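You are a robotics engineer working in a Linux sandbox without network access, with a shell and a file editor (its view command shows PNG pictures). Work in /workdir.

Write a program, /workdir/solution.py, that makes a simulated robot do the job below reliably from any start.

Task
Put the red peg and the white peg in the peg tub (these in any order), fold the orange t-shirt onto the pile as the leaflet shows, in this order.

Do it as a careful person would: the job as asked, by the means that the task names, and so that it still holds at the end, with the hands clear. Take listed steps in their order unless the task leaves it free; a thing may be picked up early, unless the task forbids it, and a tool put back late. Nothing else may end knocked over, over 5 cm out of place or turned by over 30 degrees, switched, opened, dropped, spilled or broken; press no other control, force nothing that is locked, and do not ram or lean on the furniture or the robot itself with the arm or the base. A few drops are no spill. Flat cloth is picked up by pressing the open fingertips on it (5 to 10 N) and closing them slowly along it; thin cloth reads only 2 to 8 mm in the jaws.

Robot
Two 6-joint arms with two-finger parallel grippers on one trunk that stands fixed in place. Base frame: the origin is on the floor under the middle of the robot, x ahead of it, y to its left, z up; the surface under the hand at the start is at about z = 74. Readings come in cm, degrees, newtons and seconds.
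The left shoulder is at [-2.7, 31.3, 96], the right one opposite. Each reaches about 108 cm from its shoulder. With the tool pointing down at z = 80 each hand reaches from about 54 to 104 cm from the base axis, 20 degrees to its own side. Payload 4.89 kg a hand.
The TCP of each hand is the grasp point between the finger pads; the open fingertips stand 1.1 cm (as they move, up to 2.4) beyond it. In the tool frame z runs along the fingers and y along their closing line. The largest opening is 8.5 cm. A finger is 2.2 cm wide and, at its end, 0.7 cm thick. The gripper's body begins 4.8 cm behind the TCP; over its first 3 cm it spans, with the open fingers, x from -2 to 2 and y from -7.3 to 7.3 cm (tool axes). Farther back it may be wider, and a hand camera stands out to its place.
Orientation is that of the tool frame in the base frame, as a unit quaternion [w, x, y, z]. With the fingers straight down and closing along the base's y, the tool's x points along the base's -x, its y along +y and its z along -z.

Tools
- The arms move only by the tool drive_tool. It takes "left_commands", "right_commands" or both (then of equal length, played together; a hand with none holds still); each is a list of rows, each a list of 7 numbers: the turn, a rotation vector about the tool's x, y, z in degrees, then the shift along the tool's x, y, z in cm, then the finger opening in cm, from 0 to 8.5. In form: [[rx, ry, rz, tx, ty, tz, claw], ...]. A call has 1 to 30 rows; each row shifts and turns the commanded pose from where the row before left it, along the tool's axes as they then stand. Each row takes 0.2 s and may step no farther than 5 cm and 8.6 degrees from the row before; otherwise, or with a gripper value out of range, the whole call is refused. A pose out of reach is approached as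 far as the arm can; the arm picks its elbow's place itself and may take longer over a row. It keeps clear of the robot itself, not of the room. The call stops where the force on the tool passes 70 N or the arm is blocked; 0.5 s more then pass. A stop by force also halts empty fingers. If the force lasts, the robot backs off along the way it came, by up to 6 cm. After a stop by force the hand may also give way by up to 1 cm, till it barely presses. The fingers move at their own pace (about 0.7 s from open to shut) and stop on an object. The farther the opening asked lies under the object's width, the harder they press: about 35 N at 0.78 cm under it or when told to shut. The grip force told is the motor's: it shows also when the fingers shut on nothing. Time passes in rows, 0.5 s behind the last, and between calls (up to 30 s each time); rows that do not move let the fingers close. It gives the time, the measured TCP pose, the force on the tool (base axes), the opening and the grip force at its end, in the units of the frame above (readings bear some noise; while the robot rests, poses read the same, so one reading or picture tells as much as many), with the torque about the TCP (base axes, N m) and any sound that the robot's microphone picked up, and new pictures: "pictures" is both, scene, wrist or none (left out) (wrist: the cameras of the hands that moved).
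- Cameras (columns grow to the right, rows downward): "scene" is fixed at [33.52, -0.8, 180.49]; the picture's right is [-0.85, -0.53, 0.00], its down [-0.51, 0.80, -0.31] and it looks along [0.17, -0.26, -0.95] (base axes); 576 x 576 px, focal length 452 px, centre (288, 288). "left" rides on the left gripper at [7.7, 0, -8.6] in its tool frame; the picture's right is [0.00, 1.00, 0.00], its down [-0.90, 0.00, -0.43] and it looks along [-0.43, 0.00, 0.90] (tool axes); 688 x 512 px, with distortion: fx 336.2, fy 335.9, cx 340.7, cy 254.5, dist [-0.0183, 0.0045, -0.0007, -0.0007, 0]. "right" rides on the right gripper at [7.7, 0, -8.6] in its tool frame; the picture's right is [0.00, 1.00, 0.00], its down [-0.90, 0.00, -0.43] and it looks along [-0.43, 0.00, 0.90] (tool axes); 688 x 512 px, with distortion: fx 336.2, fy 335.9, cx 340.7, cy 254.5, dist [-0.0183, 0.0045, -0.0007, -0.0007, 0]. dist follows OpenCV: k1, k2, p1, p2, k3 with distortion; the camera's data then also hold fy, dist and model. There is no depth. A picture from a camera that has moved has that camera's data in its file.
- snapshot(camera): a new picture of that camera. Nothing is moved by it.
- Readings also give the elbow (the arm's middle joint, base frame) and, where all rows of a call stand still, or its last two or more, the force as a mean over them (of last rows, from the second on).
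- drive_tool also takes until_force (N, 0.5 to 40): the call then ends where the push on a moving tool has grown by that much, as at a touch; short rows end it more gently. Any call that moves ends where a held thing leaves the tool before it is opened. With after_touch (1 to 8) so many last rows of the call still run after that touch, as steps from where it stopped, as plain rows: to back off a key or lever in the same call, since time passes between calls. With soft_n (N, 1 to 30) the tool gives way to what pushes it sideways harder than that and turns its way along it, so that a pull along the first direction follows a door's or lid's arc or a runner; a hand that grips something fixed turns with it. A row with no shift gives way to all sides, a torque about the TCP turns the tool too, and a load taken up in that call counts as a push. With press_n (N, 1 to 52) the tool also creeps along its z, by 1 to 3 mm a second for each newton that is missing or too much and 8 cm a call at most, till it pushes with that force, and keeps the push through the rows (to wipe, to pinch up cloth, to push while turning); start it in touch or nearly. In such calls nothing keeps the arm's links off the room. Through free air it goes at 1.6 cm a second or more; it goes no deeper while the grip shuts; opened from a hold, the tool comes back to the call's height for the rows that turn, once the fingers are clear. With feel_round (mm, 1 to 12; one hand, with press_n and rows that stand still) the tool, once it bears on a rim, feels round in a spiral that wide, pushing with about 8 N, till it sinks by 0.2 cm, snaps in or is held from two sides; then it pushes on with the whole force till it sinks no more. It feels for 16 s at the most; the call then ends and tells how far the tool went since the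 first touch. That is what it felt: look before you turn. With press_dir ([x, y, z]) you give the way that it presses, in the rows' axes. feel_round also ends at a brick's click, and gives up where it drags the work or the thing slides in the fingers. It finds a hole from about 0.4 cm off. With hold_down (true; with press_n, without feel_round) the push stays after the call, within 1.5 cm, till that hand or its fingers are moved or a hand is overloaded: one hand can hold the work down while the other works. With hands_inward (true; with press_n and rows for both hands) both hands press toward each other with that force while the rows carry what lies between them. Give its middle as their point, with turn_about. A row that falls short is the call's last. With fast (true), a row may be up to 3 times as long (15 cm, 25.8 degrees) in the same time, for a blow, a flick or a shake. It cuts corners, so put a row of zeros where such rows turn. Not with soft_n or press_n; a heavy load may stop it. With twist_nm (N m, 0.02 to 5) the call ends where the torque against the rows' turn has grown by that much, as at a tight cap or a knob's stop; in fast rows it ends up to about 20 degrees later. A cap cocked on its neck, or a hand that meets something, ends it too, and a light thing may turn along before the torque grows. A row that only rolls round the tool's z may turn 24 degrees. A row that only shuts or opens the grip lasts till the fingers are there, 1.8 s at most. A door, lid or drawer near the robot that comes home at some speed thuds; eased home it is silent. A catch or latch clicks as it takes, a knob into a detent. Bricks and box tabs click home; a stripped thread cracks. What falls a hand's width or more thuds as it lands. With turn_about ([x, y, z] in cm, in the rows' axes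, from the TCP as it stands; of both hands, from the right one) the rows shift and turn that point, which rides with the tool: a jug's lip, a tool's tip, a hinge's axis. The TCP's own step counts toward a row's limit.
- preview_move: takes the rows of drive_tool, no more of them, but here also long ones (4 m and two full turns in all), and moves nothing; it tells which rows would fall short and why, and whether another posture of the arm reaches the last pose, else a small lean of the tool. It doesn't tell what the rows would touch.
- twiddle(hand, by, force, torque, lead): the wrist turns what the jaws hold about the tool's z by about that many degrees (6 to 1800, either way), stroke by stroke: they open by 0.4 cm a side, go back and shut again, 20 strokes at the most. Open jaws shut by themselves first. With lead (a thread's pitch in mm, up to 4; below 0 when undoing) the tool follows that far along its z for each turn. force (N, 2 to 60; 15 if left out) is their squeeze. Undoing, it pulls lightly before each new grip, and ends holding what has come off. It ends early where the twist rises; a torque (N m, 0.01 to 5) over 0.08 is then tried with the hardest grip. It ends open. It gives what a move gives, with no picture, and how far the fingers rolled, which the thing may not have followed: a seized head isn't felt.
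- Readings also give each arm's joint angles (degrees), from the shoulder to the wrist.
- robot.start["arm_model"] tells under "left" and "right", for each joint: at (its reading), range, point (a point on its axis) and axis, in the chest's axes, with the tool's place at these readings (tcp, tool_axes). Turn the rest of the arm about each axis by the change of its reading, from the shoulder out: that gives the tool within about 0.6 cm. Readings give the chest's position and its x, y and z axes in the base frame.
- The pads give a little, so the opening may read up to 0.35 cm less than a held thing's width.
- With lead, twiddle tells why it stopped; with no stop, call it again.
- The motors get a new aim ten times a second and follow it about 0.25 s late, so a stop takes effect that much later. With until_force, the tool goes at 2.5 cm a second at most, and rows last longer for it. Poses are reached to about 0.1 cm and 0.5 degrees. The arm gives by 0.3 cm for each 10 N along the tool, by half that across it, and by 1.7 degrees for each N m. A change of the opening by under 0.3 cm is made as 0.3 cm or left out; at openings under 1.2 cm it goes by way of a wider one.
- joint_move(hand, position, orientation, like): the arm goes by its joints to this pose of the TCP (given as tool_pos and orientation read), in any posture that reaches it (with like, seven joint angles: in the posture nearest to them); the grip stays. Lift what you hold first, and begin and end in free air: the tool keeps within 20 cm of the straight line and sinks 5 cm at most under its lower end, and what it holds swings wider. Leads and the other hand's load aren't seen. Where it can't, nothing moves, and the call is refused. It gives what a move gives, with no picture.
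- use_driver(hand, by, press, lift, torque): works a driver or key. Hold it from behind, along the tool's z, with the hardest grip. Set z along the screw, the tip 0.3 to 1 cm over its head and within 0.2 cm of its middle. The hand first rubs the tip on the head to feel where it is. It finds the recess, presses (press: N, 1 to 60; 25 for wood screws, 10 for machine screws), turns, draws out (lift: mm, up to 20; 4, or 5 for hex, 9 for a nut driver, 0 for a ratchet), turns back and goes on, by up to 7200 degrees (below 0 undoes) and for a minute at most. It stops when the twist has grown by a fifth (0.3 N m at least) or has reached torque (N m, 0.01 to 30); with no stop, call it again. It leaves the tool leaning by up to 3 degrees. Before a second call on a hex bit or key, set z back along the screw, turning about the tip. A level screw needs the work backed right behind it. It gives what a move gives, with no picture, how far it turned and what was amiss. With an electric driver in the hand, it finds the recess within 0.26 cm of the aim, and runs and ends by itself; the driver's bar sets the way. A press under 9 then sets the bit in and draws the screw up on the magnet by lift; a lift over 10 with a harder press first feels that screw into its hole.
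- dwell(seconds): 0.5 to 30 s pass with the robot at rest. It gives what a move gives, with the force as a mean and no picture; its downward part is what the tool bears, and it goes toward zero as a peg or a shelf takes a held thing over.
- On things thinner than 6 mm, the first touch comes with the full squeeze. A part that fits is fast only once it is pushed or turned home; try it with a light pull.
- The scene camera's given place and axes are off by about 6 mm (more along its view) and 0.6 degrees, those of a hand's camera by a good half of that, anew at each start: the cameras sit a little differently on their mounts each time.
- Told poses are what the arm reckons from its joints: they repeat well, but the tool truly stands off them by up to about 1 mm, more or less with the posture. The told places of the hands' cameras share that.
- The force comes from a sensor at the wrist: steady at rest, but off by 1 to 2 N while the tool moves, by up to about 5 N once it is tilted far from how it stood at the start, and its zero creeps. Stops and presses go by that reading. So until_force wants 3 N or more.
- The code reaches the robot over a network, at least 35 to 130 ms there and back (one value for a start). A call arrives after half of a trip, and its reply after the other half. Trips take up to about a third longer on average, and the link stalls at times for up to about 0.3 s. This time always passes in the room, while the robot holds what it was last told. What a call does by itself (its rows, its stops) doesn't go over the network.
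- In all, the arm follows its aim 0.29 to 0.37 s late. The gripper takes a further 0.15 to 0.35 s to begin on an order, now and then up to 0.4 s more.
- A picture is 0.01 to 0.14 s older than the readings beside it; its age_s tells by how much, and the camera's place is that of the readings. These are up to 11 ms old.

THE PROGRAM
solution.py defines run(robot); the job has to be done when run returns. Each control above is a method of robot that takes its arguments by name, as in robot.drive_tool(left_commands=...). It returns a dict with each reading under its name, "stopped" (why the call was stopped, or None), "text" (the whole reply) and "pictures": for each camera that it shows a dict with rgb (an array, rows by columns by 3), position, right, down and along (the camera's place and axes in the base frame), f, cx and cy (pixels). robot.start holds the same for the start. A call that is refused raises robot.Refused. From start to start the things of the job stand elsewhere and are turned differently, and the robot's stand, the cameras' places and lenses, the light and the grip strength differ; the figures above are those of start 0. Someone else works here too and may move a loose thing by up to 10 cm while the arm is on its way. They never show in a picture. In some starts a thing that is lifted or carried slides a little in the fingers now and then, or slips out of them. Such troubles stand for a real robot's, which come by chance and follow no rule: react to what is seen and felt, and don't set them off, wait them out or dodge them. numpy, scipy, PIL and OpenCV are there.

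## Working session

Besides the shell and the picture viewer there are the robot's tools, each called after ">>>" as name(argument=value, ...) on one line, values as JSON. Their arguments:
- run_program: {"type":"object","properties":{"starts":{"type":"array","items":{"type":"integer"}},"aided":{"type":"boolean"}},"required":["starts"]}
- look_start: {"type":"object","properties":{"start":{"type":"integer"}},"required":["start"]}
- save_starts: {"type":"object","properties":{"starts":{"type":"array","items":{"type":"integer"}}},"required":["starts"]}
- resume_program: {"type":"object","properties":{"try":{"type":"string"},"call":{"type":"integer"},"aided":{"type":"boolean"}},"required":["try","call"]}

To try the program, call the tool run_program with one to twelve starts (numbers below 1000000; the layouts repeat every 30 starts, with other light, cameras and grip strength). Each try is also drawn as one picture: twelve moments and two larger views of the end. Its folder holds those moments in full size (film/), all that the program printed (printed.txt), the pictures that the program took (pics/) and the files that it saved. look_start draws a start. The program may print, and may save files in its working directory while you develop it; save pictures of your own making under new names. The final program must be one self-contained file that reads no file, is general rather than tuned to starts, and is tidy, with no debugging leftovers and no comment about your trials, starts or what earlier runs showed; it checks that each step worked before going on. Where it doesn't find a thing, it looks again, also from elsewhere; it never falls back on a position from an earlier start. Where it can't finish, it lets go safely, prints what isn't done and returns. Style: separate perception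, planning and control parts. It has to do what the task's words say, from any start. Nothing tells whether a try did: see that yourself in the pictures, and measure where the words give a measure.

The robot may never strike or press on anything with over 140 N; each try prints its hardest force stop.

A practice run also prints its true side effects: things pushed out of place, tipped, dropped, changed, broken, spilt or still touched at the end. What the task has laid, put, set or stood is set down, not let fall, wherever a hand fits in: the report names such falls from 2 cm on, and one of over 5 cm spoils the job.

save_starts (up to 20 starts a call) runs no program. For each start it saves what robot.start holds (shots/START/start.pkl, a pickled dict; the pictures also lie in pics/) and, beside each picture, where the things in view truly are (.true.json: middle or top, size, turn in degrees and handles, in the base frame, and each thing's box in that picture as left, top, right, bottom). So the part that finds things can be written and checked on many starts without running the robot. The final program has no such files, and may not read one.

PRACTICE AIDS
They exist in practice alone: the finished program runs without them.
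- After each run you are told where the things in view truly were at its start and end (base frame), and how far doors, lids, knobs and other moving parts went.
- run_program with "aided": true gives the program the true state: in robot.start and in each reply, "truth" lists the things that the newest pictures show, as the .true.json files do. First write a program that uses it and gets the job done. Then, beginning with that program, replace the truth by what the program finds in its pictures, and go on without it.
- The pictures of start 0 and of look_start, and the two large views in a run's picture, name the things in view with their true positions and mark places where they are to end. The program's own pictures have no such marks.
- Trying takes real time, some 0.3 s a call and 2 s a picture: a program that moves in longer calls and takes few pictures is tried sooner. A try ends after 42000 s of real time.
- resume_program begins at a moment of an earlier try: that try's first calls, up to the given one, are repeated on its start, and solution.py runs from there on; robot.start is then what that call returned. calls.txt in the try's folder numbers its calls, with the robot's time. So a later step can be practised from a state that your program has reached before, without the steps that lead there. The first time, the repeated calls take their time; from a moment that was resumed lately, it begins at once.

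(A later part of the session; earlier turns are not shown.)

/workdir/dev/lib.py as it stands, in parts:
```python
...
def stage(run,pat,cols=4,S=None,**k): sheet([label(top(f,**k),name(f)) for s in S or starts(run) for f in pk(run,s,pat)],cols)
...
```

```bash
cd /workdir; cat runs/009_start4/log.txt | cut -c1-260 | head -220
```

```text
4 {'s1': 'plain', 'Amid': 0, 'along': 0, 'hem': (3, 1.4), 'swing': 'p1', 'shake': 0, 'seq': 0, 'sp': (3, 1.5, 1.2), 'slean': 0, 'up': ('a', 3, 1.4), 'tr': 'b', 'redo': 1}
  t=4.6 real=15 n=18   l:[12.9, 97.3, 38.1, 40.1, -0.1, 0.1] w=8.51 F=[-0.3, 0.1, 0.5] r:[13.7, -53.5, 37.9, -39.6, -0.2, 0.1] w=8.51 F=[0.2, 0.1, -0.3]
   truth survey {'centre': [11.7, 22.7, 3.2], 'corners': [[21.9, 17.7, 0.4], [6.7, 34.4, 0.8], [1.7, 26.9, 0.2], [18.9, 12.8, 0.3]], 'top_z': 85.1, 'own_corners': [[19.6, 23.2, 0.1], [12.4, 22.3, 0.1], [6.7, 32.5, 0.1], [17.3, 15.0, 0.1]], 'lies_open': 0.2, 'n
  t=7.9 real=29 n=12   l:[13.2, 97.3, 37.9, 40.6, 0.1, -0.1] w=8.51 F=[0.2, 0.1, 0.3] r:[8.5, -7.0, 66.5, 20.7, 7.5, 2.4] w=8.51 F=[0.1, -0.3, -0.1]
   truth over {'centre': [11.7, 22.7, 3.2], 'corners': [[21.9, 17.7, 0.4], [6.7, 34.4, 0.8], [1.7, 26.9, 0.2], [18.9, 12.8, 0.3]], 'top_z': 85.1, 'own_corners': [[19.6, 23.2, 0.1], [12.4, 22.3, 0.1], [6.7, 32.5, 0.1], [17.3, 15.0, 0.1]], 'lies_open': 0.2, 'nec
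  t=12.1 real=45 n=15   l:[12.9, 97.3, 37.9, 40.1, 0.1, -0.1] w=8.51 F=[0.3, 0.6, 0.0] r:[43.2, -7.7, 19.3, 10.1, -9.7, -1.5] w=8.51 F=[0.0, -0.6, -0.3]
   truth tub {'centre': [11.7, 22.7, 3.2], 'corners': [[21.9, 17.7, 0.4], [6.7, 34.4, 0.8], [1.7, 26.9, 0.2], [18.9, 12.8, 0.3]], 'top_z': 85.1, 'own_corners': [[19.6, 23.2, 0.1], [12.4, 22.3, 0.1], [6.7, 32.5, 0.1], [17.3, 15.0, 0.1]], 'lies_open': 0.2, 'neck
  t=14.3 real=54 n=6   l:[12.9, 97.3, 38.0, 40.0, -0.2, 0.2] w=8.51 F=[0.5, 0.4, 0.3] r:[19.7, -8.7, 24.5, 13.9, -9.6, -2.5] w=8.51 F=[0.4, -0.2, 0.0]
   truth pegs {'centre': [11.7, 22.7, 3.2], 'corners': [[21.9, 17.7, 0.4], [6.7, 34.4, 0.8], [1.7, 26.9, 0.2], [18.9, 12.8, 0.3]], 'top_z': 85.1, 'own_corners': [[19.6, 23.2, 0.1], [12.4, 22.3, 0.1], [6.7, 32.5, 0.1], [17.3, 15.0, 0.1]], 'lies_open': 0.2, 'nec
   plan ['right'] 0.6 0.1s
  t=17.8 real=68 n=13   l:[13.1, 97.4, 38.0, 40.5, 0.1, -0.2] w=8.51 F=[0.5, -0.3, 1.3] r:[11.4, -8.1, 11.5, 105.4, -0.1, 0.1] w=4.19 F=[-0.1, -0.5, 0.2]
   truth peghover {'centre': [11.7, 22.7, 3.2], 'corners': [[21.9, 17.7, 0.4], [6.7, 34.4, 0.8], [1.7, 26.9, 0.2], [18.9, 12.8, 0.3]], 'top_z': 85.1, 'own_corners': [[19.6, 23.2, 0.1], [12.4, 22.3, 0.1], [6.7, 32.5, 0.1], [17.3, 15.0, 0.1]], 'lies_open': 0.2, 
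moved [0.0, 0.0, 0.0]
  t=18.9 real=76 n=2   r:[11.4, -8.3, 4.5, 105.2, -0.3, 0.0] w=4.19 F=[0.0, 0.5, 0.0]
  t=21.2 real=89 n=3   r:[11.4, -8.3, 4.5, 105.2, -0.3, 0.0] w=1.79 F=[0.1, 0.1, -0.2]
   truth peggrip {'centre': [11.7, 22.7, 3.2], 'corners': [[21.9, 17.7, 0.4], [6.7, 34.4, 0.8], [1.7, 26.9, 0.2], [18.9, 12.8, 0.3]], 'top_z': 85.1, 'own_corners': [[19.6, 23.2, 0.1], [12.4, 22.3, 0.1], [6.7, 32.5, 0.1], [17.3, 15.0, 0.1]], 'lies_open': 0.2, '
  t=23.6 real=104 n=8   r:[39.1, -9.0, 11.2, 82.4, 0.4, -0.1] w=1.79 F=[-0.4, 0.5, 0.1]
   truth tubhover {'centre': [11.7, 22.7, 3.2], 'corners': [[21.9, 17.7, 0.4], [6.7, 34.4, 0.8], [1.7, 26.9, 0.2], [18.9, 12.8, 0.3]], 'top_z': 85.1, 'own_corners': [[19.6, 23.2, 0.1], [12.4, 22.3, 0.1], [6.7, 32.5, 0.1], [17.3, 15.0, 0.1]], 'lies_open': 0.2, 
tub moved [0.0, 0.0, 0.0]
  t=28.4 real=129 n=3 {'until_force': 6}  r:[39.1, -9.1, 1.1, 82.2, -0.2, -0.1] w=1.79 F=[0.2, 0.0, -0.7]
  t=29.8 real=135 n=2   r:[39.1, -9.1, 1.1, 82.2, -0.2, -0.1] w=2.69 F=[-0.1, -0.3, -0.5]
  t=31.1 real=140 n=3   r:[39.1, -9.2, 11.2, 82.2, -0.1, -0.1] w=2.69 F=[0.1, 0.2, -0.5]
  t=33.9 real=149 n=10   l:[13.0, 97.4, 38.0, 40.0, -0.2, 0.2] w=8.51 F=[0.1, 0.4, 0.9] r:[43.0, -8.0, 19.2, 10.0, -10.0, -1.7] w=8.51 F=[0.1, 0.2, 0.0]
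   truth tub {'centre': [11.7, 22.7, 3.2], 'corners': [[21.9, 17.7, 0.4], [6.7, 34.4, 0.8], [1.7, 26.9, 0.2], [18.9, 12.8, 0.3]], 'top_z': 85.1, 'own_corners': [[19.6, 23.2, 0.1], [12.4, 22.3, 0.1], [6.7, 32.5, 0.1], [17.3, 15.0, 0.1]], 'lies_open': 0.2, 'neck
  t=36.0 real=158 n=6   l:[13.0, 97.2, 37.9, 40.5, 0.2, -0.2] w=8.51 F=[0.2, -0.1, -0.4] r:[19.7, -8.7, 24.4, 14.1, -9.5, -2.2] w=8.51 F=[0.2, -0.5, -0.3]
   truth pegs {'centre': [11.7, 22.7, 3.2], 'corners': [[21.9, 17.7, 0.4], [6.7, 34.4, 0.8], [1.7, 26.9, 0.2], [18.9, 12.8, 0.3]], 'top_z': 85.1, 'own_corners': [[19.6, 23.2, 0.1], [12.4, 22.3, 0.1], [6.7, 32.5, 0.1], [17.3, 15.0, 0.1]], 'lies_open': 0.2, 'nec
   plan ['right'] 0.4 0.2s
  t=39.2 real=170 n=11   l:[13.0, 97.4, 38.0, 40.1, -0.3, 0.1] w=8.51 F=[0.4, 0.4, -0.1] r:[18.1, -11.0, 11.5, 85.3, -0.2, -0.3] w=4.16 F=[-0.1, 0.0, 0.1]
   truth peghover {'centre': [11.7, 22.7, 3.2], 'corners': [[21.9, 17.7, 0.4], [6.7, 34.4, 0.8], [1.7, 26.9, 0.2], [18.9, 12.8, 0.3]], 'top_z': 85.1, 'own_corners': [[19.6, 23.2, 0.1], [12.4, 22.3, 0.1], [6.7, 32.5, 0.1], [17.3, 15.0, 0.1]], 'lies_open': 0.2, 
moved [0.0, 0.0, 0.0]
  t=40.3 real=176 n=2   r:[18.0, -10.8, 4.5, 85.3, 0.1, 0.1] w=4.16 F=[0.3, 0.3, -0.2]
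  t=42.6 real=187 n=3   r:[18.0, -10.8, 4.5, 85.3, 0.1, 0.1] w=1.79 F=[0.2, 0.1, -0.1]
   truth peggrip {'centre': [11.7, 22.7, 3.2], 'corners': [[21.9, 17.7, 0.4], [6.7, 34.4, 0.8], [1.7, 26.9, 0.2], [18.9, 12.8, 0.3]], 'top_z': 85.1, 'own_corners': [[19.6, 23.2, 0.1], [12.4, 22.3, 0.1], [6.7, 32.5, 0.1], [17.3, 15.0, 0.1]], 'lies_open': 0.2, '
  t=44.6 real=199 n=6   r:[36.2, -8.8, 11.0, 82.2, 0.0, 0.3] w=1.79 F=[0.1, 0.5, 0.3]
   truth tubhover {'centre': [11.7, 22.7, 3.2], 'corners': [[21.9, 17.7, 0.4], [6.7, 34.4, 0.8], [1.7, 26.9, 0.2], [18.9, 12.8, 0.3]], 'top_z': 85.1, 'own_corners': [[19.6, 23.2, 0.1], [12.4, 22.3, 0.1], [6.7, 32.5, 0.1], [17.3, 15.0, 0.1]], 'lies_open': 0.2, 
tub moved [0.0, 0.0, 0.0]
  t=49.5 real=223 n=3 {'until_force': 6}  r:[36.1, -8.7, 1.2, 82.2, 0.1, -0.2] w=1.79 F=[0.3, 0.2, -0.1]
  t=51.0 real=230 n=2   r:[36.1, -8.7, 1.2, 82.2, -0.1, -0.4] w=2.69 F=[0.5, 0.5, 0.1]
  t=52.2 real=234 n=3   r:[36.1, -8.8, 11.1, 82.1, -0.1, -0.4] w=2.69 F=[0.2, 0.4, -0.3]
  t=55.3 real=244 n=11   l:[13.0, 97.4, 38.0, 40.0, 0.2, -0.2] w=8.51 F=[0.1, 0.7, 0.7] r:[42.9, -8.0, 19.3, 10.0, -10.0, -1.6] w=8.51 F=[-0.2, -0.3, 0.1]
   truth tubend {'centre': [11.7, 22.7, 3.2], 'corners': [[21.9, 17.7, 0.4], [6.7, 34.4, 0.8], [1.7, 26.9, 0.2], [18.9, 12.8, 0.3]], 'top_z': 85.1, 'own_corners': [[19.6, 23.2, 0.1], [12.4, 22.3, 0.1], [6.7, 32.5, 0.1], [17.3, 15.0, 0.1]], 'lies_open': 0.2, 'n
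m 24.8
  t=60.1 real=263 n=18   l:[15.6, 18.8, 37.5, -46.7, -6.7, 7.9] w=8.51 F=[-0.5, 0.6, 0.1] r:[13.7, -53.7, 37.8, -39.7, 0.5, 0.3] w=8.51 F=[-0.3, 0.1, -0.6]
   truth heap {'centre': [11.7, 22.7, 3.2], 'corners': [[21.9, 17.7, 0.4], [6.7, 34.4, 0.8], [1.7, 26.9, 0.2], [18.9, 12.8, 0.3]], 'top_z': 85.1, 'own_corners': [[19.6, 23.2, 0.1], [12.4, 22.3, 0.1], [6.7, 32.5, 0.1], [17.3, 15.0, 0.1]], 'lies_open': 0.2, 'nec
  t=65.7 real=283 n=18   l:[13.0, 97.3, 37.5, 40.4, 0.1, -0.3] w=8.51 F=[0.0, 0.1, 0.3] r:[15.1, 26.7, 37.5, 48.2, -6.7, -7.8] w=8.51 F=[0.2, -0.3, -0.4]
   truth heap {'centre': [11.7, 22.7, 3.2], 'corners': [[21.9, 17.7, 0.4], [6.7, 34.4, 0.8], [1.7, 26.9, 0.2], [18.9, 12.8, 0.3]], 'top_z': 85.1, 'own_corners': [[19.6, 23.2, 0.1], [12.4, 22.3, 0.1], [6.7, 32.5, 0.1], [17.3, 15.0, 0.1]], 'lies_open': 0.2, 'nec
ends [[6.9, 34.3], [18.7, 13.5]] [[6.9, 31.6], [17.2, 15.8]]
   plan ['left', 'right'] 0.9 1.5s
  t=71.6 real=306 n=18   l:[6.7, 31.5, 14.1, -60.4, -0.1, -0.2] w=4.0 F=[0.5, 0.5, 0.1] r:[17.3, 15.8, 14.0, 119.8, -4.2, 7.0] w=4.0 F=[0.9, 0.3, -0.4]
  t=74.2 real=413 n=5   l:[7.0, 31.8, 1.0, -60.4, -0.1, -0.1] w=4.0 F=[0.3, -0.1, 0.8] r:[17.2, 15.8, 1.0, 119.8, -4.2, 7.0] w=4.0 F=[0.5, -0.2, -0.1]
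   truth slv0 {'centre': [11.7, 22.7, 3.1], 'corners': [[21.7, 18.2, 0.2], [6.6, 34.3, 0.9], [1.7, 26.9, 0.2], [18.9, 12.8, 0.3]], 'top_z': 85.1, 'own_corners': [[19.6, 23.2, 0.1], [12.4, 22.3, 0.1], [6.7, 32.4, 0.1], [17.3, 15.0, 0.1]], 'lies_open': 0.2, 'nec
   truth slv0 {'centre': [11.7, 22.7, 3.1], 'corners': [[21.7, 18.2, 0.2], [6.6, 34.3, 0.9], [1.7, 26.9, 0.2], [18.9, 12.8, 0.3]], 'top_z': 85.1, 'own_corners': [[19.6, 23.2, 0.1], [12.4, 22.3, 0.1], [6.7, 32.4, 0.1], [17.3, 15.0, 0.1]], 'lies_open': 0.2, 'nec
  t=81.8 real=1301 n=5 {'press_n': 7}  l:[7.0, 31.7, 0.3, -60.4, -0.2, -0.0] w=0.58 F=[-0.7, -1.0, 6.7] r:[17.2, 15.9, 0.3, 119.8, -3.7, 7.2] w=0.67 F=[0.7, 0.3, 7.2]
   truth slv1 {'centre': [11.8, 22.9, 3.0], 'corners': [[21.4, 21.5, 1.1], [12.5, 33.1, 0.2], [1.7, 27.1, 0.2], [11.0, 13.9, 0.7]], 'top_z': 84.9, 'own_corners': [[19.7, 23.0, 0.1], [12.4, 22.4, 0.1], [6.5, 32.6, 0.7], [17.4, 15.1, 0.7]], 'lies_open': 0.19, 'n
   truth slv1 {'centre': [11.8, 22.9, 3.0], 'corners': [[21.4, 21.5, 1.1], [12.5, 33.1, 0.2], [1.7, 27.1, 0.2], [11.0, 13.9, 0.7]], 'top_z': 84.9, 'own_corners': [[19.7, 23.0, 0.1], [12.4, 22.4, 0.1], [6.5, 32.6, 0.7], [17.4, 15.1, 0.7]], 'lies_open': 0.19, 'n
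  t=84.6 real=1563 n=10   l:[13.9, 41.7, 37.7, -90.1, 0.2, 0.3] w=0.51 F=[0.2, 0.0, -0.2] r:[14.1, 7.9, 37.8, 89.6, -0.2, -0.2] w=0.64 F=[0.1, 0.0, -0.7]
  t=87.1 real=1736 n=2 {'until_force': 3.5} STOP stopped in row 2 (left hand): the force on the tool changed by as much as was asked; the commanded pose now lies on the row's line, as far along as the tool got l:[14.0, 45.3, 37.9, -90.1, 0.3, 0.2] w=0.51 F=[-0
SPAN 41.0
   truth hang1 {'centre': [14.4, 22.5, 30.3], 'corners': [[15.1, 1.8, 38.9], [14.6, 47.3, 38.4], [14.1, 47.3, 38.8], [14.0, 1.9, 38.3]], 'top_z': 114.1, 'own_corners': [[15.3, 8.8, 11.7], [15.4, 37.6, 12.7], [14.0, 46.3, 38.3], [13.9, 3.4, 38.2]], 'lies_open':
  t=91.1 real=1888 n=16   l:[24.8, 44.6, 1.5, -89.9, -0.1, -0.1] w=0.51 F=[-0.6, -0.2, 0.9] r:[25.1, 4.9, 1.7, 90.2, -0.2, -0.0] w=0.64 F=[-0.3, 1.0, 1.2]
   truth slv2 {'centre': [22.1, 22.6, 1.3], 'corners': [[25.5, 46.8, 2.0], [10.0, 38.4, 0.2], [8.5, 9.4, 1.1], [26.3, 2.7, 2.5]], 'top_z': 78.2, 'own_corners': [[9.2, 10.2, 0.9], [10.0, 38.4, 0.2], [24.9, 45.7, 1.9], [25.0, 4.0, 1.9]], 'lies_open': 0.44, 'neck
   truth slv2 {'centre': [22.1, 22.6, 1.3], 'corners': [[25.5, 46.8, 2.0], [10.0, 38.4, 0.2], [8.5, 9.4, 1.1], [26.3, 2.7, 2.5]], 'top_z': 78.2, 'own_corners': [[9.2, 10.2, 0.9], [10.0, 38.4, 0.2], [24.8, 45.7, 1.9], [24.9, 4.0, 1.9]], 'lies_open': 0.44, 'neck
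  t=92.9 real=1987 n=2   l:[24.8, 44.7, 1.5, -89.9, -0.2, -0.1] w=4.0 F=[-0.1, 0.5, 0.9] r:[25.0, 4.9, 1.6, 90.2, -0.2, -0.0] w=4.03 F=[0.0, -0.2, -0.4]
  t=94.0 real=2031 n=2   l:[24.8, 44.8, 8.4, -89.9, -0.2, -0.1] w=4.0 F=[0.4, 0.3, -0.5] r:[25.0, 4.9, 8.6, 90.2, -0.2, -0.0] w=4.03 F=[-0.5, 0.5, -1.1]
   truth slv3 {'centre': [22.1, 22.5, 1.4], 'corners': [[25.4, 46.2, 1.5], [10.0, 38.4, 0.2], [8.5, 9.4, 1.1], [25.9, 1.6, 1.7]], 'top_z': 78.6, 'own_corners': [[9.2, 10.2, 0.8], [10.0, 38.4, 0.2], [25.2, 44.8, 1.2], [24.9, 3.9, 1.9]], 'lies_open': 0.45, 'neck
   truth slv3 {'centre': [22.1, 22.5, 1.4], 'corners': [[25.4, 46.2, 1.5], [10.0, 38.4, 0.2], [8.5, 9.4, 1.1], [25.9, 1.6, 1.7]], 'top_z': 78.6, 'own_corners': [[9.2, 10.2, 0.8], [10.0, 38.4, 0.2], [25.2, 44.8, 1.2], [24.9, 3.9, 1.9]], 'lies_open': 0.45, 'neck
  t=98.9 real=2062 n=18   l:[13.1, 28.4, 59.2, -41.9, 0.2, -0.2] w=8.51 F=[0.2, -0.3, 0.1] r:[13.7, -53.6, 38.0, -39.5, 0.3, 0.1] w=4.03 F=[0.0, -0.1, -0.5]
   truth s1 {'centre': [22.1, 22.5, 1.4], 'corners': [[25.4, 46.2, 1.5], [10.0, 38.4, 0.2], [8.5, 9.4, 1.1], [25.9, 1.6, 1.7]], 'top_z': 78.6, 'own_corners': [[9.2, 10.2, 0.8], [10.0, 38.4, 0.2], [25.2, 44.8, 1.2], [24.9, 3.9, 1.9]], 'lies_open': 0.45, 'neck':
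s1 area 615 whole True
plain corners [[10.0, 38.1], [8.5, 9.7]] true [[10.0, 38.4], [9.2, 10.2]]
corners [[10.0, 38.2], [8.7, 9.5]]
   plan ['left', 'right'] 0.3 1.7s
  t=105.0 real=2086 n=18   l:[11.0, 36.9, 6.8, -91.5, -0.2, 0.1] w=3.01 F=[0.5, 0.3, 0.6] r:[10.0, 10.8, 6.6, 88.1, -0.2, -0.2] w=3.04 F=[0.0, -0.8, -0.5]
  t=106.1 real=2118 n=2   l:[11.3, 36.8, 0.7, -91.5, -0.2, 0.0] w=3.01 F=[0.2, 0.1, 0.9] r:[10.1, 10.8, 0.7, 88.0, 0.0, 0.2] w=3.04 F=[-0.1, -0.3, 0.4]
   truth hem0 {'centre': [22.1, 22.5, 1.3], 'corners': [[25.4, 46.2, 1.5], [10.0, 38.6, 0.1], [8.5, 9.4, 0.8], [25.9, 1.6, 1.7]], 'top_z': 78.6, 'own_corners': [[9.4, 9.9, 0.3], [10.0, 38.6, 0.1], [25.2, 44.8, 1.2], [24.9, 3.9, 1.9]], 'lies_open': 0.45, 'neck'
   truth hem0 {'centre': [22.1, 22.5, 1.3], 'corners': [[25.4, 46.2, 1.5], [10.0, 38.6, 0.1], [8.5, 9.4, 0.8], [25.9, 1.6, 1.7]], 'top_z': 78.6, 'own_corners': [[9.4, 9.9, 0.3], [10.0, 38.6, 0.1], [25.2, 44.8, 1.2], [24.9, 3.9, 1.9]], 'lies_open': 0.45, 'neck'
  t=113.5 real=2581 n=5 {'press_n': 7}  l:[11.4, 36.8, 0.2, -91.5, 0.6, 0.1] w=0.67 F=[1.4, 0.8, 7.2] r:[10.2, 10.9, 0.3, 88.1, 0.2, 0.2] w=0.64 F=[1.2, 0.7, 7.0]
   truth hem1 {'centre': [21.7, 22.6, 1.3], 'corners': [[25.2, 46.3, 1.6], [11.2, 38.7, 0.1], [9.8, 8.6, 0.5], [25.4, 1.7, 1.6]], 'top_z': 78.6, 'own_corners': [[10.0, 9.8, 0.1], [11.2, 38.7, 0.1], [25.0, 44.9, 1.3], [24.4, 3.9, 1.9]], 'lies_open': 0.43, 'neck
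   truth hem1 {'centre': [21.7, 22.6, 1.3], 'corners': [[25.2, 46.3, 1.6], [11.2, 38.7, 0.1], [9.8, 8.6, 0.5], [25.4, 1.7, 1.6]], 'top_z': 78.6, 'own_corners': [[10.0, 9.8, 0.1], [11.2, 38.7, 0.1], [25.0, 44.9, 1.3], [24.4, 3.9, 1.9]], 'lies_open': 0.43, 'neck
  t=116.9 real=2744 n=13   l:[16.3, 38.9, 43.7, -90.1, -0.5, -0.2] w=0.51 F=[0.3, -0.9, -0.4] r:[15.9, 10.9, 43.7, 90.1, -0.4, -0.1] w=0.29 F=[0.4, 0.8, -1.3]
   truth hang2 {'centre': [15.8, 24.2, 23.2], 'corners': [[19.6, 40.2, 9.1], [13.9, 43.6, 11.1], [14.2, 6.6, 12.3], [17.8, 6.2, 13.7]], 'top_z': 119.0, 'own_corners': [[15.9, 9.6, 43.4], [16.1, 40.9, 43.5], [14.8, 42.9, 11.3], [14.1, 8.5, 12.4]], 'lies_open': 
  t=119.7 real=2859 n=10   l:[0.0, 38.8, 44.0, -90.1, -0.2, -0.0] w=0.51 F=[0.2, -1.7, 0.5] r:[0.0, 10.8, 43.9, 90.1, 0.3, -0.2] w=0.29 F=[0.1, 1.1, -0.3]
   truth back {'centre': [0.8, 24.1, 23.4], 'corners': [[5.3, 40.3, 9.3], [-2.4, 41.3, 11.1], [-1.8, 7.9, 13.8], [3.6, 7.0, 9.1]], 'top_z': 119.3, 'own_corners': [[0.1, 9.4, 43.5], [-0.2, 40.7, 43.8], [-1.4, 41.2, 11.3], [-1.0, 9.5, 12.5]], 'lies_open': 0.15, 
  t=121.6 real=2944 n=6 {'fast': True}  l:[17.1, 38.8, 13.1, -90.1, 0.0, 0.0] w=0.51 F=[1.0, -0.6, 0.5] r:[17.0, 10.8, 13.0, 90.1, 0.1, 0.2] w=0.29 F=[0.6, 0.6, -0.6]
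   truth swung {'centre': [30.5, 24.3, 3.0], 'corners': [[41.3, 44.6, 0.9], [17.0, 40.8, 14.0], [17.0, 8.0, 13.4], [41.4, 5.2, 1.0]], 'top_z': 88.4, 'own_corners': [[17.0, 9.5, 12.7], [17.0, 40.7, 13.0], [39.9, 44.8, 0.8], [39.9, 5.4, 1.3]], 'lies_open': 0.63,
  t=123.8 real=3057 n=7   l:[3.6, 38.8, 1.2, -90.1, 0.0, 0.0] w=0.51 F=[0.6, -1.2, 0.7] r:[3.6, 10.8, 1.3, 90.1, -0.0, 0.2] w=0.29 F=[0.8, 1.5, -0.4]
   truth hem2 {'centre': [23.4, 24.2, 0.5], 'corners': [[38.2, 41.9, 0.1], [3.5, 40.8, 2.0], [3.4, 8.5, 1.4], [34.5, 1.4, 0.8]], 'top_z': 76.5, 'own_corners': [[3.7, 9.6, 0.9], [3.5, 40.8, 1.0], [32.6, 46.5, 0.8], [34.2, 3.0, 1.3]], 'lies_open': 0.88, 'neck': 
   truth hem2 {'centre': [23.4, 24.2, 0.5], 'corners': [[38.1, 41.9, 0.1], [3.5, 40.8, 2.0], [3.4, 8.5, 1.4], [34.5, 1.4, 0.8]], 'top_z': 76.5, 'own_corners': [[3.6, 9.6, 0.9], [3.5, 40.8, 1.0], [32.6, 46.5, 0.8], [34.2, 3.0, 1.3]], 'lies_open': 0.88, 'neck': 
  t=125.6 real=3156 n=2   l:[3.6, 38.8, 1.1, -90.1, -0.2, -0.0] w=3.04 F=[0.9, 0.0, 0.8] r:[3.6, 10.8, 1.3, 90.1, -0.3, -0.2] w=3.01 F=[0.5, 0.1, -0.2]
< truncated lines 90-94 >
... [3
s2 area 1324 whole True
MEAS s2 [1.2, 17.6] 26.7 len [-2.8, 43.8] 
     left [3.1, 11.4, 19.1, 18.0, 15.7, 13.7, 11.7, 9.7, 10.0, 12.0, 11.9] 
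     right [-11.4, -13.4, -15.2, -17.2, -24.4, -29.0, -27.2, -23.7, -15.8, -11.9, -9.5]
fold -1 corner [-2.4, -9.4] sleeve [23.1, -29.1]
   plan ['left', 'right'] 2.2 1.0s
   plan ['right', 'left'] 0.5 0.9s
  t=138.9 real=3223 n=23   l:[33.4, 3.4, 6.8, -3.5, 0.2, -0.0] w=2.94 F=[0.1, 0.6, 0.1] r:[4.0, 9.9, 6.8, 116.8, -0.3, 0.2] w=3.01 F=[0.8, 0.1, 0.2]
  t=140.0 real=3243 n=2   r:[4.0, 9.8, 0.7, 116.7, 0.2, -0.1] w=3.01 F=[0.1, 0.2, -0.6] l:[33.4, 3.6, 0.7, -3.1, -0.4, -0.3] w=2.94 F=[0.4, 0.2, 1.0]
   truth f10 {'centre': [23.5, 24.1, 0.5], 'corners': [[38.1, 41.9, 0.1], [1.8, 39.8, 0.4], [2.8, 8.5, 0.5], [34.6, 1.4, 0.5]], 'top_z': 76.4, 'own_corners': [[3.9, 9.8, 0.4], [1.8, 39.8, 0.4], [32.6, 46.5, 0.8], [34.3, 2.9, 1.2]], 'lies_open': 0.88, 'neck': [
   truth f10 {'centre': [23.5, 24.1, 0.5], 'corners': [[38.1, 41.9, 0.1], [1.8, 39.8, 0.4], [2.8, 8.5, 0.5], [34.6, 1.4, 0.5]], 'top_z': 76.4, 'own_corners': [[3.9, 9.8, 0.4], [1.8, 39.8, 0.4], [32.6, 46.5, 0.8], [34.3, 2.9, 1.2]], 'lies_open': 0.88, 'neck': [
  t=147.0 real=3636 n=5 {'press_n': 7}  r:[4.1, 9.9, 0.2, 116.7, 0.6, -0.1] w=0.7 F=[1.5, 1.3, 7.2] l:[33.5, 3.6, 0.2, -3.1, -0.2, 0.0] w=0.61 F=[0.5, -0.1, 6.6]
   truth f11 {'centre': [23.1, 23.6, 0.5], 'corners': [[36.7, 3.8, 1.0], [33.0, 46.9, 0.8], [1.7, 39.5, 0.3], [4.4, 8.5, 0.2]], 'top_z': 76.4, 'own_corners': [[3.5, 10.8, 0.4], [1.7, 39.5, 0.3], [32.4, 46.3, 0.8], [33.9, 3.6, 0.9]], 'lies_open': 0.9, 'neck': [
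   truth f11 {'centre': [23.1, 23.6, 0.5], 'corners': [[36.7, 3.8, 1.0], [33.0, 46.9, 0.8], [1.7, 39.5, 0.3], [4.4, 8.5, 0.2]], 'top_z': 76.4, 'own_corners': [[3.5, 10.8, 0.4], [1.7, 39.5, 0.3], [32.4, 46.3, 0.8], [33.9, 3.6, 0.9]], 'lies_open': 0.9, 'neck': [
  t=151.1 real=3809 n=16   r:[5.4, 6.7, 1.4, 116.7, -0.2, -0.1] w=0.35 F=[0.7, 1.0, 0.0] l:[18.1, 34.2, 1.3, -3.1, 0.1, -0.3] w=0.38 F=[0.1, -1.8, 1.1]
   truth f12 {'centre': [19.4, 27.0, 0.8], 'corners': [[41.4, 27.4, 1.7], [29.9, 46.9, 0.8], [-0.7, 35.0, 0.7], [6.3, 5.3, 1.9]], 'top_z': 77.9, 'own_corners': [[4.9, 7.7, 1.5], [-0.4, 35.9, 0.3], [30.3, 45.7, 0.8], [18.4, 34.1, 2.0]], 'lies_open': 0.61, 'neck
   truth f12 {'centre': [19.4, 27.0, 0.8], 'corners': [[41.4, 27.4, 1.7], [29.9, 46.9, 0.8], [-0.7, 35.0, 0.7], [6.3, 5.3, 1.9]], 'top_z': 77.9, 'own_corners': [[4.9, 7.7, 1.5], [-0.4, 35.9, 0.3], [30.3, 45.7, 0.8], [18.4, 34.1, 2.1]], 'lies_open': 0.61, 'neck
  t=152.9 real=3885 n=2   r:[5.4, 6.7, 1.4, 116.7, -0.2, -0.1] w=2.94 F=[0.2, 0.1, -0.3] l:[18.1, 34.2, 1.3, -3.1, 0.1, -0.3] w=3.01 F=[0.4, -0.4, 0.5]
  t=154.1 real=3935 n=2   r:[5.3, 6.7, 8.4, 116.7, -0.2, -0.1] w=2.94 F=[0.3, 0.1, -0.3] l:[18.1, 34.2, 8.3, -3.1, -0.0, -0.2] w=3.01 F=[0.0, -0.4, -0.8]
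   truth f13 {'centre': [19.3, 26.8, 0.8], 'corners': [[41.5, 27.6, 1.7], [29.6, 46.9, 0.8], [-0.7, 34.9, 0.8], [4.4, 5.1, 1.8]], 'top_z': 77.6, 'own_corners': [[3.5, 6.9, 0.5], [-0.5, 35.8, 0.3], [30.0, 45.7, 0.8], [16.8, 33.8, 1.9]], 'lies_open': 0.62, 'neck
   truth f13 {'centre': [19.3, 26.8, 0.8], 'corners': [[41.5, 27.6, 1.7], [29.6, 46.9, 0.8], [-0.7, 34.9, 0.8], [4.4, 5.1, 1.8]], 'top_z': 77.6, 'own_corners': [[3.5, 6.9, 0.5], [-0.5, 35.8, 0.3], [30.0, 45.7, 0.8], [16.8, 33.8, 1.9]], 'lies_open': 0.62, 'neck
  t=160.0 real=3970 n=23   l:[11.5, 33.7, 61.4, -38.0, 6.4, -4.7] w=8.51 F=[0.1, -0.4, 0.2] r:[13.6, -53.6, 37.8, -39.7, -0.1, 0.4] w=2.94 F=[0.0, 0.1, -0.2]
   truth s3 {'centre': [19.3, 26.8, 0.8], 'corners': [[41.5, 27.6, 1.7], [29.6, 46.9, 0.8], [-0.7, 34.9, 0.8], [4.4, 5.1, 1.8]], 'top_z': 77.6, 'own_corners': [[3.5, 6.9, 0.5], [-0.5, 35.8, 0.3], [30.0, 45.7, 0.8], [16.8, 33.8, 1.9]], 'lies_open': 0.62, 'neck'
s3 area 919 whole True
   left [6.7, 16.4, 16.2, 14.4, 12.8, 11.2, 9.7, 9.0, 11.7, 13.3] 
   right [-11.5, -10.6, -9.7, -9.1, -8.7, -8.6, -8.4, -10.0, -10.4, -10.0]
fold 1 corner [6.5, 16.6] sleeve [38.3, 13.2]
   plan ['left', 'right'] 0.3 0.9s
   plan ['right', 'left'] 0.6 1.0s
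  t=167.6 real=3996 n=25   l:[1.2, 34.8, 6.8, -63.5, -0.3, 0.0] w=3.01 F=[0.6, -0.3, 0.9] r:[30.1, 44.4, 6.3, 56.6, 0.1, -0.1] w=2.94 F=[0.0, 0.1, -0.1]
  t=168.7 real=4012 n=2   l:[1.4, 34.9, 0.6, -63.5, -0.3, 0.0] w=3.01 F=[0.2, -0.5, 0.4] r:[29.9, 44.5, 0.7, 56.6, 0.1, -0.1] w=2.94 F=[0.5, 0.3, -0.3]
   truth f20 {'centre': [19.3, 26.8, 0.7], 'corners': [[41.5, 27.6, 1.7], [29.6, 46.8, 0.9], [-1.0, 34.8, 0.5], [4.4, 5.1, 1.8]], 'top_z': 77.6, 'own_corners': [[3.5, 6.9, 0.5], [-0.7, 35.9, 0.2], [30.1, 45.7, 0.8], [16.8, 33.8, 1.9]], 'lies_open': 0.62, 'neck
   truth f20 {'centre': [19.3, 26.8, 0.7], 'corners': [[41.5, 27.6, 1.7], [29.6, 46.8, 0.9], [-1.0, 34.8, 0.5], [4.4, 5.1, 1.8]], 'top_z': 77.6, 'own_corners': [[3.5, 6.9, 0.5], [-0.7, 35.9, 0.2], [30.1, 45.7, 0.8], [16.8, 33.8, 1.9]], 'lies_open': 0.62, 'neck
  t=176.3 real=4311 n=5 {'press_n': 7}  l:[1.5, 34.9, 0.2, -63.5, 0.1, -0.3] w=0.48 F=[-0.5, 0.8, 6.8] r:[29.9, 44.5, 0.2, 56.5, 0.2, -0.3] w=0.29 F=[0.2, 0.6, 6.4]
   truth f21 {'centre': [19.0, 27.0, 0.7], 'corners': [[41.3, 28.6, 1.7], [30.9, 46.3, 0.5], [0.1, 36.3, 0.1], [3.5, 5.6, 1.7]], 'top_z': 77.7, 'own_corners': [[2.6, 7.5, 0.5], [0.1, 36.3, 0.1], [30.5, 45.3, 0.7], [16.2, 33.8, 2.0]], 'lies_open': 0.62, 'neck':
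   truth f21 {'centre': [19.0, 27.0, 0.7], 'corners': [[41.3, 28.6, 1.7], [30.9, 46.3, 0.5], [0.1, 36.3, 0.1], [3.5, 5.6, 1.7]], 'top_z': 77.7, 'own_corners': [[2.6, 7.5, 0.5], [0.1, 36.3, 0.1], [30.5, 45.3, 0.7], [16.2, 33.8, 2.0]], 'lies_open': 0.62, 'neck':
  t=178.8 real=4384 n=8   l:[6.3, 25.2, 1.4, -63.3, -0.1, 0.5] w=0.45 F=[-0.1, 0.6, 0.9] r:[31.0, 42.2, 1.5, 56.5, -0.2, 0.0] w=0.29 F=[0.1, -0.2, 0.0]
   truth f22 {'centre': [19.3, 26.5, 0.9], 'corners': [[41.3, 28.5, 1.7], [32.0, 43.9, 1.8], [-0.3, 24.4, 0.5], [3.5, 5.6, 1.7]], 'top_z': 77.7, 'own_corners': [[2.6, 7.5, 0.5], [4.8, 26.7, 1.2], [31.6, 43.0, 2.0], [16.4, 33.6, 2.1]], 'lies_open': 0.53, 'neck'
   truth f22 {'centre': [19.3, 26.5, 0.9], 'corners': [[41.3, 28.5, 1.7], [32.0, 43.9, 1.9], [-0.3, 24.4, 0.5], [3.5, 5.6, 1.7]], 'top_z': 77.7, 'own_corners': [[2.6, 7.5, 0.5], [4.8, 26.7, 1.2], [31.6, 43.0, 2.0], [16.4, 33.5, 2.1]], 'lies_open': 0.53, 'neck'
  t=180.4 real=4443 n=2   l:[6.3, 25.2, 1.3, -63.3, -0.1, 0.3] w=3.04 F=[-0.2, 0.4, 0.8] r:[31.0, 42.2, 1.5, 56.5, -0.2, 0.0] w=3.01 F=[0.4, -0.1, 0.0]
  t=181.5 real=4463 n=2   l:[6.3, 25.2, 8.3, -63.3, -0.1, 0.3] w=3.04 F=[0.1, 0.2, 0.5] r:[31.1, 42.2, 8.5, 56.5, -0.2, 0.0] w=3.01 F=[0.1, -0.1, -0.4]
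   truth f23 {'centre': [19.3, 26.6, 0.8], 'corners': [[41.3, 28.5, 1.7], [30.6, 45.6, 0.3], [-0.4, 24.5, 0.4], [3.5, 5.6, 1.7]], 'top_z': 77.7, 'own_corners': [[2.6, 7.5, 0.5], [4.6, 26.1, 1.3], [30.6, 44.6, 0.9], [16.3, 34.0, 1.8]], 'lies_open': 0.55, 'neck'
   truth f23 {'centre': [19.3, 26.6, 0.8], 'corners': [[41.3, 28.5, 1.7], [30.6, 45.6, 0.3], [-0.4, 24.5, 0.4], [3.5, 5.6, 1.7]], 'top_z': 77.7, 'own_corners': [[2.6, 7.5, 0.5], [4.6, 26.1, 1.3], [30.6, 44.6, 0.9], [16.3, 34.0, 1.8]], 'lies_open': 0.55, 'neck'
  t=188.9 real=4485 n=26   l:[19.9, 27.3, 51.3, -37.9, 0.2, 0.2] w=8.48 F=[0.2, 0.2, -0.2] r:[13.9, -53.5, 37.9, -39.5, -0.0, -0.1] w=3.01 F=[-0.1, 0.0, -0.1]
   truth s4 {'centre': [19.3, 26.6, 0.8], 'corners': [[41.3, 28.5, 1.7], [30.6, 45.6, 0.3], [-0.4, 24.5, 0.4], [3.5, 5.6, 1.7]], 'top_z': 77.7, 'own_corners': [[2.6, 7.5, 0.5], [4.6, 26.1, 1.3], [30.6, 44.6, 0.9], [16.3, 34.0, 1.8]], 'lies_open': 0.55, 'neck':
s4 area 789 whole True
MEAS s4 [-0.8, 13.4] 33.6 len [-1.1, 45.2] 
     left [1.2, 8.3, 9.3, 9.1, 9.3, 9.6, 9.8, 9.1, 7.8, 9.7, 9.4] 
     right [-8.9, -8.5, -8.3, -8.3, -8.3, -8.5, -8.8, -9.7, -10.6, -11.5, -10.9]
   plan ['left', 'right'] 0.4 1.0s
  t=196.3 real=4506 n=24   l:[1.9, 23.5, 7.1, -56.2, -0.0, -0.3] w=3.01 F=[0.7, -0.2, 0.8] r:[4.0, 7.8, 7.1, 123.4, 0.1, 0.4] w=3.01 F=[0.2, 0.0, -0.3]
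  t=197.4 real=4519 n=2   l:[1.8, 23.8, 0.9, -56.2, -0.1, -0.1] w=3.01 F=[-0.1, -0.3, 1.0] r:[3.8, 7.7, 1.0, 123.8, -0.1, -0.2] w=3.01 F=[-0.4, -0.4, -0.4]
   truth up0 {'centre': [19.3, 26.6, 0.8], 'corners': [[41.3, 28.5, 1.7], [30.6, 45.6, 0.3], [-0.4, 24.5, 0.2], [2.9, 5.8, 0.8]], 'top_z': 77.7, 'own_corners': [[2.6, 7.3, 0.3], [4.6, 26.2, 1.2], [30.6, 44.6, 0.9], [16.3, 33.9, 1.8]], 'lies_open': 0.55, 'neck'
   truth up0 {'centre': [19.3, 26.6, 0.8], 'corners': [[41.3, 28.5, 1.7], [30.6, 45.6, 0.3], [-0.4, 24.5, 0.2], [2.9, 5.8, 0.8]], 'top_z': 77.7, 'own_corners': [[2.6, 7.3, 0.3], [4.6, 26.2, 1.2], [30.6, 44.6, 0.9], [16.3, 33.9, 1.8]], 'lies_open': 0.55, 'neck'
  t=205.1 real=4848 n=5 {'press_n': 7}  l:[1.9, 23.8, 0.4, -56.6, 0.3, -0.2] w=0.58 F=[0.7, -0.7, 7.1] r:[3.9, 7.7, 0.3, 123.8, 0.2, -0.1] w=0.35 F=[0.9, 1.3, 5.7]
   truth up1 {'centre': [18.8, 26.0, 0.8], 'corners': [[41.1, 28.6, 1.7], [30.0, 45.5, 0.4], [-0.5, 23.1, 0.6], [5.0, 5.9, 1.1]], 'top_z': 77.7, 'own_corners': [[3.6, 8.1, 0.1], [3.7, 25.5, 1.1], [29.9, 44.6, 1.0], [15.6, 32.8, 1.8]], 'lies_open': 0.56, 'neck'
   truth up1 {'centre': [18.8, 26.0, 0.8], 'corners': [[41.1, 28.6, 1.7], [30.0, 45.5, 0.4], [-0.5, 23.1, 0.6], [5.0, 5.9, 1.1]], 'top_z': 77.7, 'own_corners': [[3.6, 8.1, 0.1], [3.7, 25.5, 1.1], [29.9, 44.6, 1.0], [15.6, 32.8, 1.8]], 'lies_open': 0.56, 'neck'
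  t=209.1 real=5048 n=16   l:[25.2, 39.4, 2.3, -56.1, -0.1, 0.2] w=0.26 F=[1.7, -0.9, 1.3] r:[39.3, 31.3, 2.2, 123.4, -0.5, 0.1] w=0.38 F=[-1.8, 0.3, -0.5]
   truth up2 {'centre': [26.8, 31.3, 1.4], 'corners': [[42.5, 29.5, 0.7], [30.2, 46.1, 0.4], [14.3, 35.3, 0.8], [24.6, 19.0, 1.4]], 'top_z': 78.3, 'own_corners': [[39.0, 31.7, 2.0], [24.6, 36.8, 0.5], [30.3, 45.1, 0.9], [17.1, 35.1, 1.6]], 'lies_open': 0.3, 'n
   truth up2 {'centre': [26.8, 31.3, 1.4], 'corners': [[42.5, 29.5, 0.7], [30.2, 46.1, 0.4], [14.3, 35.3, 0.8], [24.6, 19.1, 1.4]], 'top_z': 78.3, 'own_corners': [[39.0, 31.6, 2.0], [24.6, 36.7, 0.5], [30.3, 45.1, 0.9], [17.1, 35.1, 1.6]], 'lies_open': 0.3, 'n
  t=210.9 real=5130 n=2   l:[25.2, 39.4, 2.3, -56.1, -0.1, 0.2] w=3.04 F=[0.4, 0.1, 0.6] r:[39.3, 31.3, 2.2, 123.4, -0.5, 0.1] w=3.01 F=[0.3, 0.6, -0.3]
  t=212.0 real=5167 n=2   l:[25.2, 39.4, 9.3, -56.1, -0.1, 0.2] w=3.04 F=[-0.1, 0.1, 0.3] r:[39.3, 31.3, 9.1, 123.3, -0.3, 0.2] w=3.01 F=[-0.2, 0.4, -0.7]
   truth up3 {'centre': [26.4, 31.3, 1.3], 'corners': [[42.4, 29.6, 0.8], [30.1, 46.3, 0.3], [13.8, 34.2, 1.7], [23.8, 19.0, 1.8]], 'top_z': 78.1, 'own_corners': [[38.1, 32.6, 1.5], [24.3, 36.8, 0.6], [30.2, 45.3, 0.9], [16.9, 34.8, 1.5]], 'lies_open': 0.32, '
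   truth up3 {'centre': [26.4, 31.3, 1.3], 'corners': [[42.4, 29.6, 0.8], [30.1, 46.3, 0.3], [13.8, 34.2, 1.7], [23.8, 19.0, 1.8]], 'top_z': 78.1, 'own_corners': [[38.1, 32.6, 1.5], [24.3, 36.8, 0.6], [30.2, 45.3, 0.9], [16.9, 34.8, 1.5]], 'lies_open': 0.32, '
  t=219.3 real=5201 n=25   l:[28.6, 27.1, 30.3, -33.6, -8.3, 5.4] w=8.51 F=[-0.3, -0.3, 0.4] r:[13.9, -53.4, 38.3, -39.5, -0.1, -0.2] w=3.01 F=[-0.2, 0.0, 0.0]
   truth s5 {'centre': [26.4, 31.3, 1.3], 'corners': [[42.4, 29.6, 0.8], [30.1, 46.3, 0.3], [13.8, 34.2, 1.7], [23.8, 19.0, 1.8]], 'top_z': 78.1, 'own_corners': [[38.1, 32.6, 1.5], [24.3, 36.8, 0.6], [30.2, 45.3, 0.9], [16.9, 34.8, 1.5]], 'lies_open': 0.32, 'n
s5 area 438 whole True
MEAS s5 [18.1, 26.6] 30.5 len [-0.3, 22.6] 
     left [10.0, 9.8, 10.0, 10.7, 10.3] 
     right [-9.9, -10.0, -10.3, -10.5, -10.5]
   plan ['left', 'right'] 35.4 15.2s
   plan ['left', 'right'] 40.2 11.0s
  t=247.6 real=5301 n=30   l:[23.8, 21.5, 20.1, 19.1, -10.6, -3.7] w=3.78 F=[1.1, -0.3, 0.2] r:[16.3, 33.5, 20.1, -189.6, 21.9, -2.9] w=3.81 F=[-0.1, 1.2, -0.5]
  t=249.1 real=5306 n=4   l:[23.8, 21.4, 7.5, 30.4, -0.1, 0.3] w=3.78 F=[-0.5, 0.1, 0.8] r:[16.3, 33.5, 7.4, 195.4, 30.7, 8.4] w=3.81 F=[0.0, 0.8, -0.2]
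  t=250.1 real=5320 n=2   l:[23.9, 21.4, 1.5, 30.4, -0.1, -0.1] w=3.78 F=[0.7, 0.1, 1.9] r:[16.0, 33.5, 1.4, 195.3, 31.4, 8.4] w=3.81 F=[0.1, 1.0, 0.0]
   truth tr0 {'centre': [26.3, 31.3, 1.2], 'corners': [[42.4, 29.6, 0.8], [30.1, 46.3, 0.3], [13.6, 34.1, 1.3], [24.3, 18.6, 1.2]], 'top_z': 78.1, 'own_corners': [[38.1, 32.6, 1.6], [24.3, 36.8, 0.6], [30.2, 45.3, 0.9], [16.9, 34.7, 1.4]], 'lies_open': 0.32, '
   truth tr0 {'centre': [26.3, 31.3, 1.2], 'corners': [[42.4, 29.6, 0.8], [30.1, 46.3, 0.3], [13.6, 34.1, 1.3], [24.3, 18.6, 1.2]], 'top_z': 78.1, 'own_corners': [[38.1, 32.6, 1.6], [24.3, 36.8, 0.6], [30.2, 45.3, 0.9], [16.9, 34.7, 1.4]], 'lies_open': 0.32, '
  t=254.4 real=5479 n=5 {'press_n': 7}  l:[23.8, 21.4, 0.8, 30.3, -0.0, 0.1] w=0.7 F=[-0.7, 2.7, 7.3] r:[16.8, 33.8, 0.4, 195.2, 31.4, 8.6] w=0.61 F=[-0.9, -0.5, 7.0]
   truth tr1 {'centre': [26.5, 31.2, 1.1], 'corners': [[42.3, 29.5, 0.9], [30.2, 46.3, 0.3], [14.2, 33.7, 0.4], [22.8, 19.4, 0.6]], 'top_z': 78.4, 'own_corners': [[37.9, 32.2, 1.5], [24.5, 36.7, 0.6], [30.2, 45.3, 0.9], [18.1, 35.0, 0.7]], 'lies_open': 0.31, '
   truth tr1 {'centre': [26.5, 31.2, 1.1], 'corners': [[42.3, 29.5, 0.9], [30.2, 46.3, 0.3], [14.2, 33.7, 0.4], [22.8, 19.4, 0.6]], 'top_z': 78.4, 'own_corners': [[37.9, 32.2, 1.5], [24.5, 36.7, 0.6], [30.2, 45.3, 0.9], [18.1, 35.0, 0.7]], 'lies_open': 0.31, '
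  t=257.3 real=5592 n=30   l:[27.0, 24.3, 28.7, 9.1, -8.4, -4.3] w=0.64 F=[1.1, 0.2, 0.0] r:[25.1, 37.3, 28.6, 173.2, 26.1, 3.6] w=0.48 F=[-0.5, 0.3, -0.6]
  t=258.0 real=5614 n=9  STOP stopped in row 1 (left hand): the arm was blocked (arm near the other arm); the commanded pose is now the measured one l:[27.0, 24.3, 28.7, 9.2, -8.4, -4.3] w=0.64 F=[0.8, 1.1, 0.2] r:[25.1, 37.3, 28.6, 173.3, 26.1, 3.6] w=0.48 F=
TROUBLE a move was stopped: stopped in row 1 (left hand): the arm was blocked (arm near the other arm); the commanded pose is now the measured one
Traceback (most recent call last):
  File "solution.py", line 829, in run
    j.retry(lambda:j.transfer(F,Q)); j.measure(j.shirt('s6',j.pile.origin,17,5.2),17,'s6'); j.look('s6r',j.pile.origin,17,5,hand='right'); j.go({}); j.h.picture('scene','end')
    ~~~~~~~^^^^^^^^^^^^^^^^^^^^^^^^
  File "solution.py", line 812, in retry
    try: return f()
                ~^^
  File "solution.py", line 829, in <lambda>
    j.retry(lambda:j.transfer(F,Q)); j.measure(j.shirt('s6',j.pile.origin,17,5.2),17,'s6'); j.look('s6r',j.pile.origin,17,5,hand='right'); j.go({}); j.h.picture('scene','end')
                   ~~~~~~~~~~^^^^^
  File "solution.py", line 807, in transfer
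    p=best(plans); s.take(p,'tr'); s.h.follow(p.legs['lift']); s.h.picture('scene','hang3')
                                   ~~~~~~~~~~^^^^^^^^^^^^^^^^
  File "solution.py", line 583, in follow
    raise Trouble(f'a move was stopped: {stopped}')
<run_path>.Trouble: a move was stopped: stopped in row 1 (left hand): the arm was blocked (arm near the other arm); the commanded pose is now the measured one

   truth fail {'centre': [27.1, 29.9, 20.5], 'corners': [[35.9, 25.8, 15.1], [32.0, 42.0, 24.3], [21.8, 39.6, 14.3], [27.1, 20.2, 8.9]], 'top_z': 105.7, 'own_corners': [[35.0, 30.0, 13.0], [27.4, 35.3, 23.5], [24.5, 40.0, 6.7], [28.6, 29.1, 14.6]], 'lies_open'
```

View /workdir/start0/pics/000_scene.png

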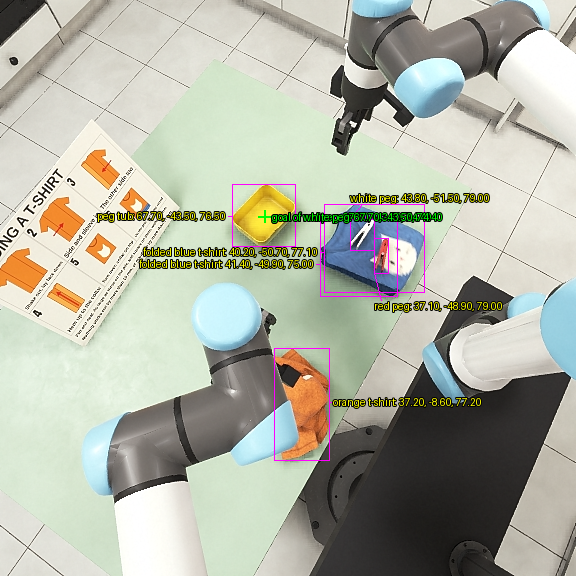

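```bash
cd /workdir; cat > /tmp/a.py <<'E'
from lib import *
stage(9,'s2*',cols=5,px=5)
E
dev/py /tmp/a.py; cp /tmp/s.png /tmp/s1.png
cat > /tmp/a.py <<'E'
from lib import *
stage(9,'s[45]*',cols=6,px=4)
E
dev/py /tmp/a.py; ls runs/009_start4 | head -100 | tr '\n' ' '; cat runs/009_start4/printed.txt | head -40
```

```text
calls.txt film film.png log.txt p001_survey_scene.pkl p002_over_right.pkl p003_tub_right.pkl p004_pegs_right.pkl p005_peghover_right.pkl p006_peggrip_right.pkl p007_tubhover_right.pkl p008_tub_right.pkl p009_pegs_right.pkl p010_peghover_right.pkl p011_peggrip_right.pkl p012_tubhover_right.pkl p013_tubend_right.pkl p014_heap_left.pkl p015_heap_right.pkl p016_slv0_left.pkl p017_slv0_right.pkl p018_slv1_left.pkl p019_slv1_right.pkl p020_hang1_scene.pkl p021_slv2_left.pkl p022_slv2_right.pkl p023_slv3_left.pkl p024_slv3_right.pkl p025_s1_left.pkl p026_hem0_left.pkl p027_hem0_right.pkl p028_hem1_left.pkl p029_hem1_right.pkl p030_hang2_scene.pkl p031_back_scene.pkl p032_swung_scene.pkl p033_hem2_left.pkl p034_hem2_right.pkl p035_hem3_left.pkl p036_hem3_right.pkl p037_s2_left.pkl p038_f10_right.pkl p039_f10_left.pkl p040_f11_right.pkl p041_f11_left.pkl p042_f12_right.pkl p043_f12_left.pkl p044_f13_right.pkl p045_f13_left.pkl p046_s3_left.pkl p047_f20_left.pkl p048_f20_right.pkl p049_f21_left.pkl p050_f21_right.pkl p051_f22_left.pkl p052_f22_right.pkl p053_f23_left.pkl p054_f23_right.pkl p055_s4_left.pkl p056_up0_left.pkl p057_up0_right.pkl p058_up1_left.pkl p059_up1_right.pkl p060_up2_left.pkl p061_up2_right.pkl p062_up3_left.pkl p063_up3_right.pkl p064_s5_left.pkl p065_tr0_left.pkl p066_tr0_right.pkl p067_tr1_left.pkl p068_tr1_right.pkl p069_fail_scene.pkl pics printed.txt solution.py 
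```

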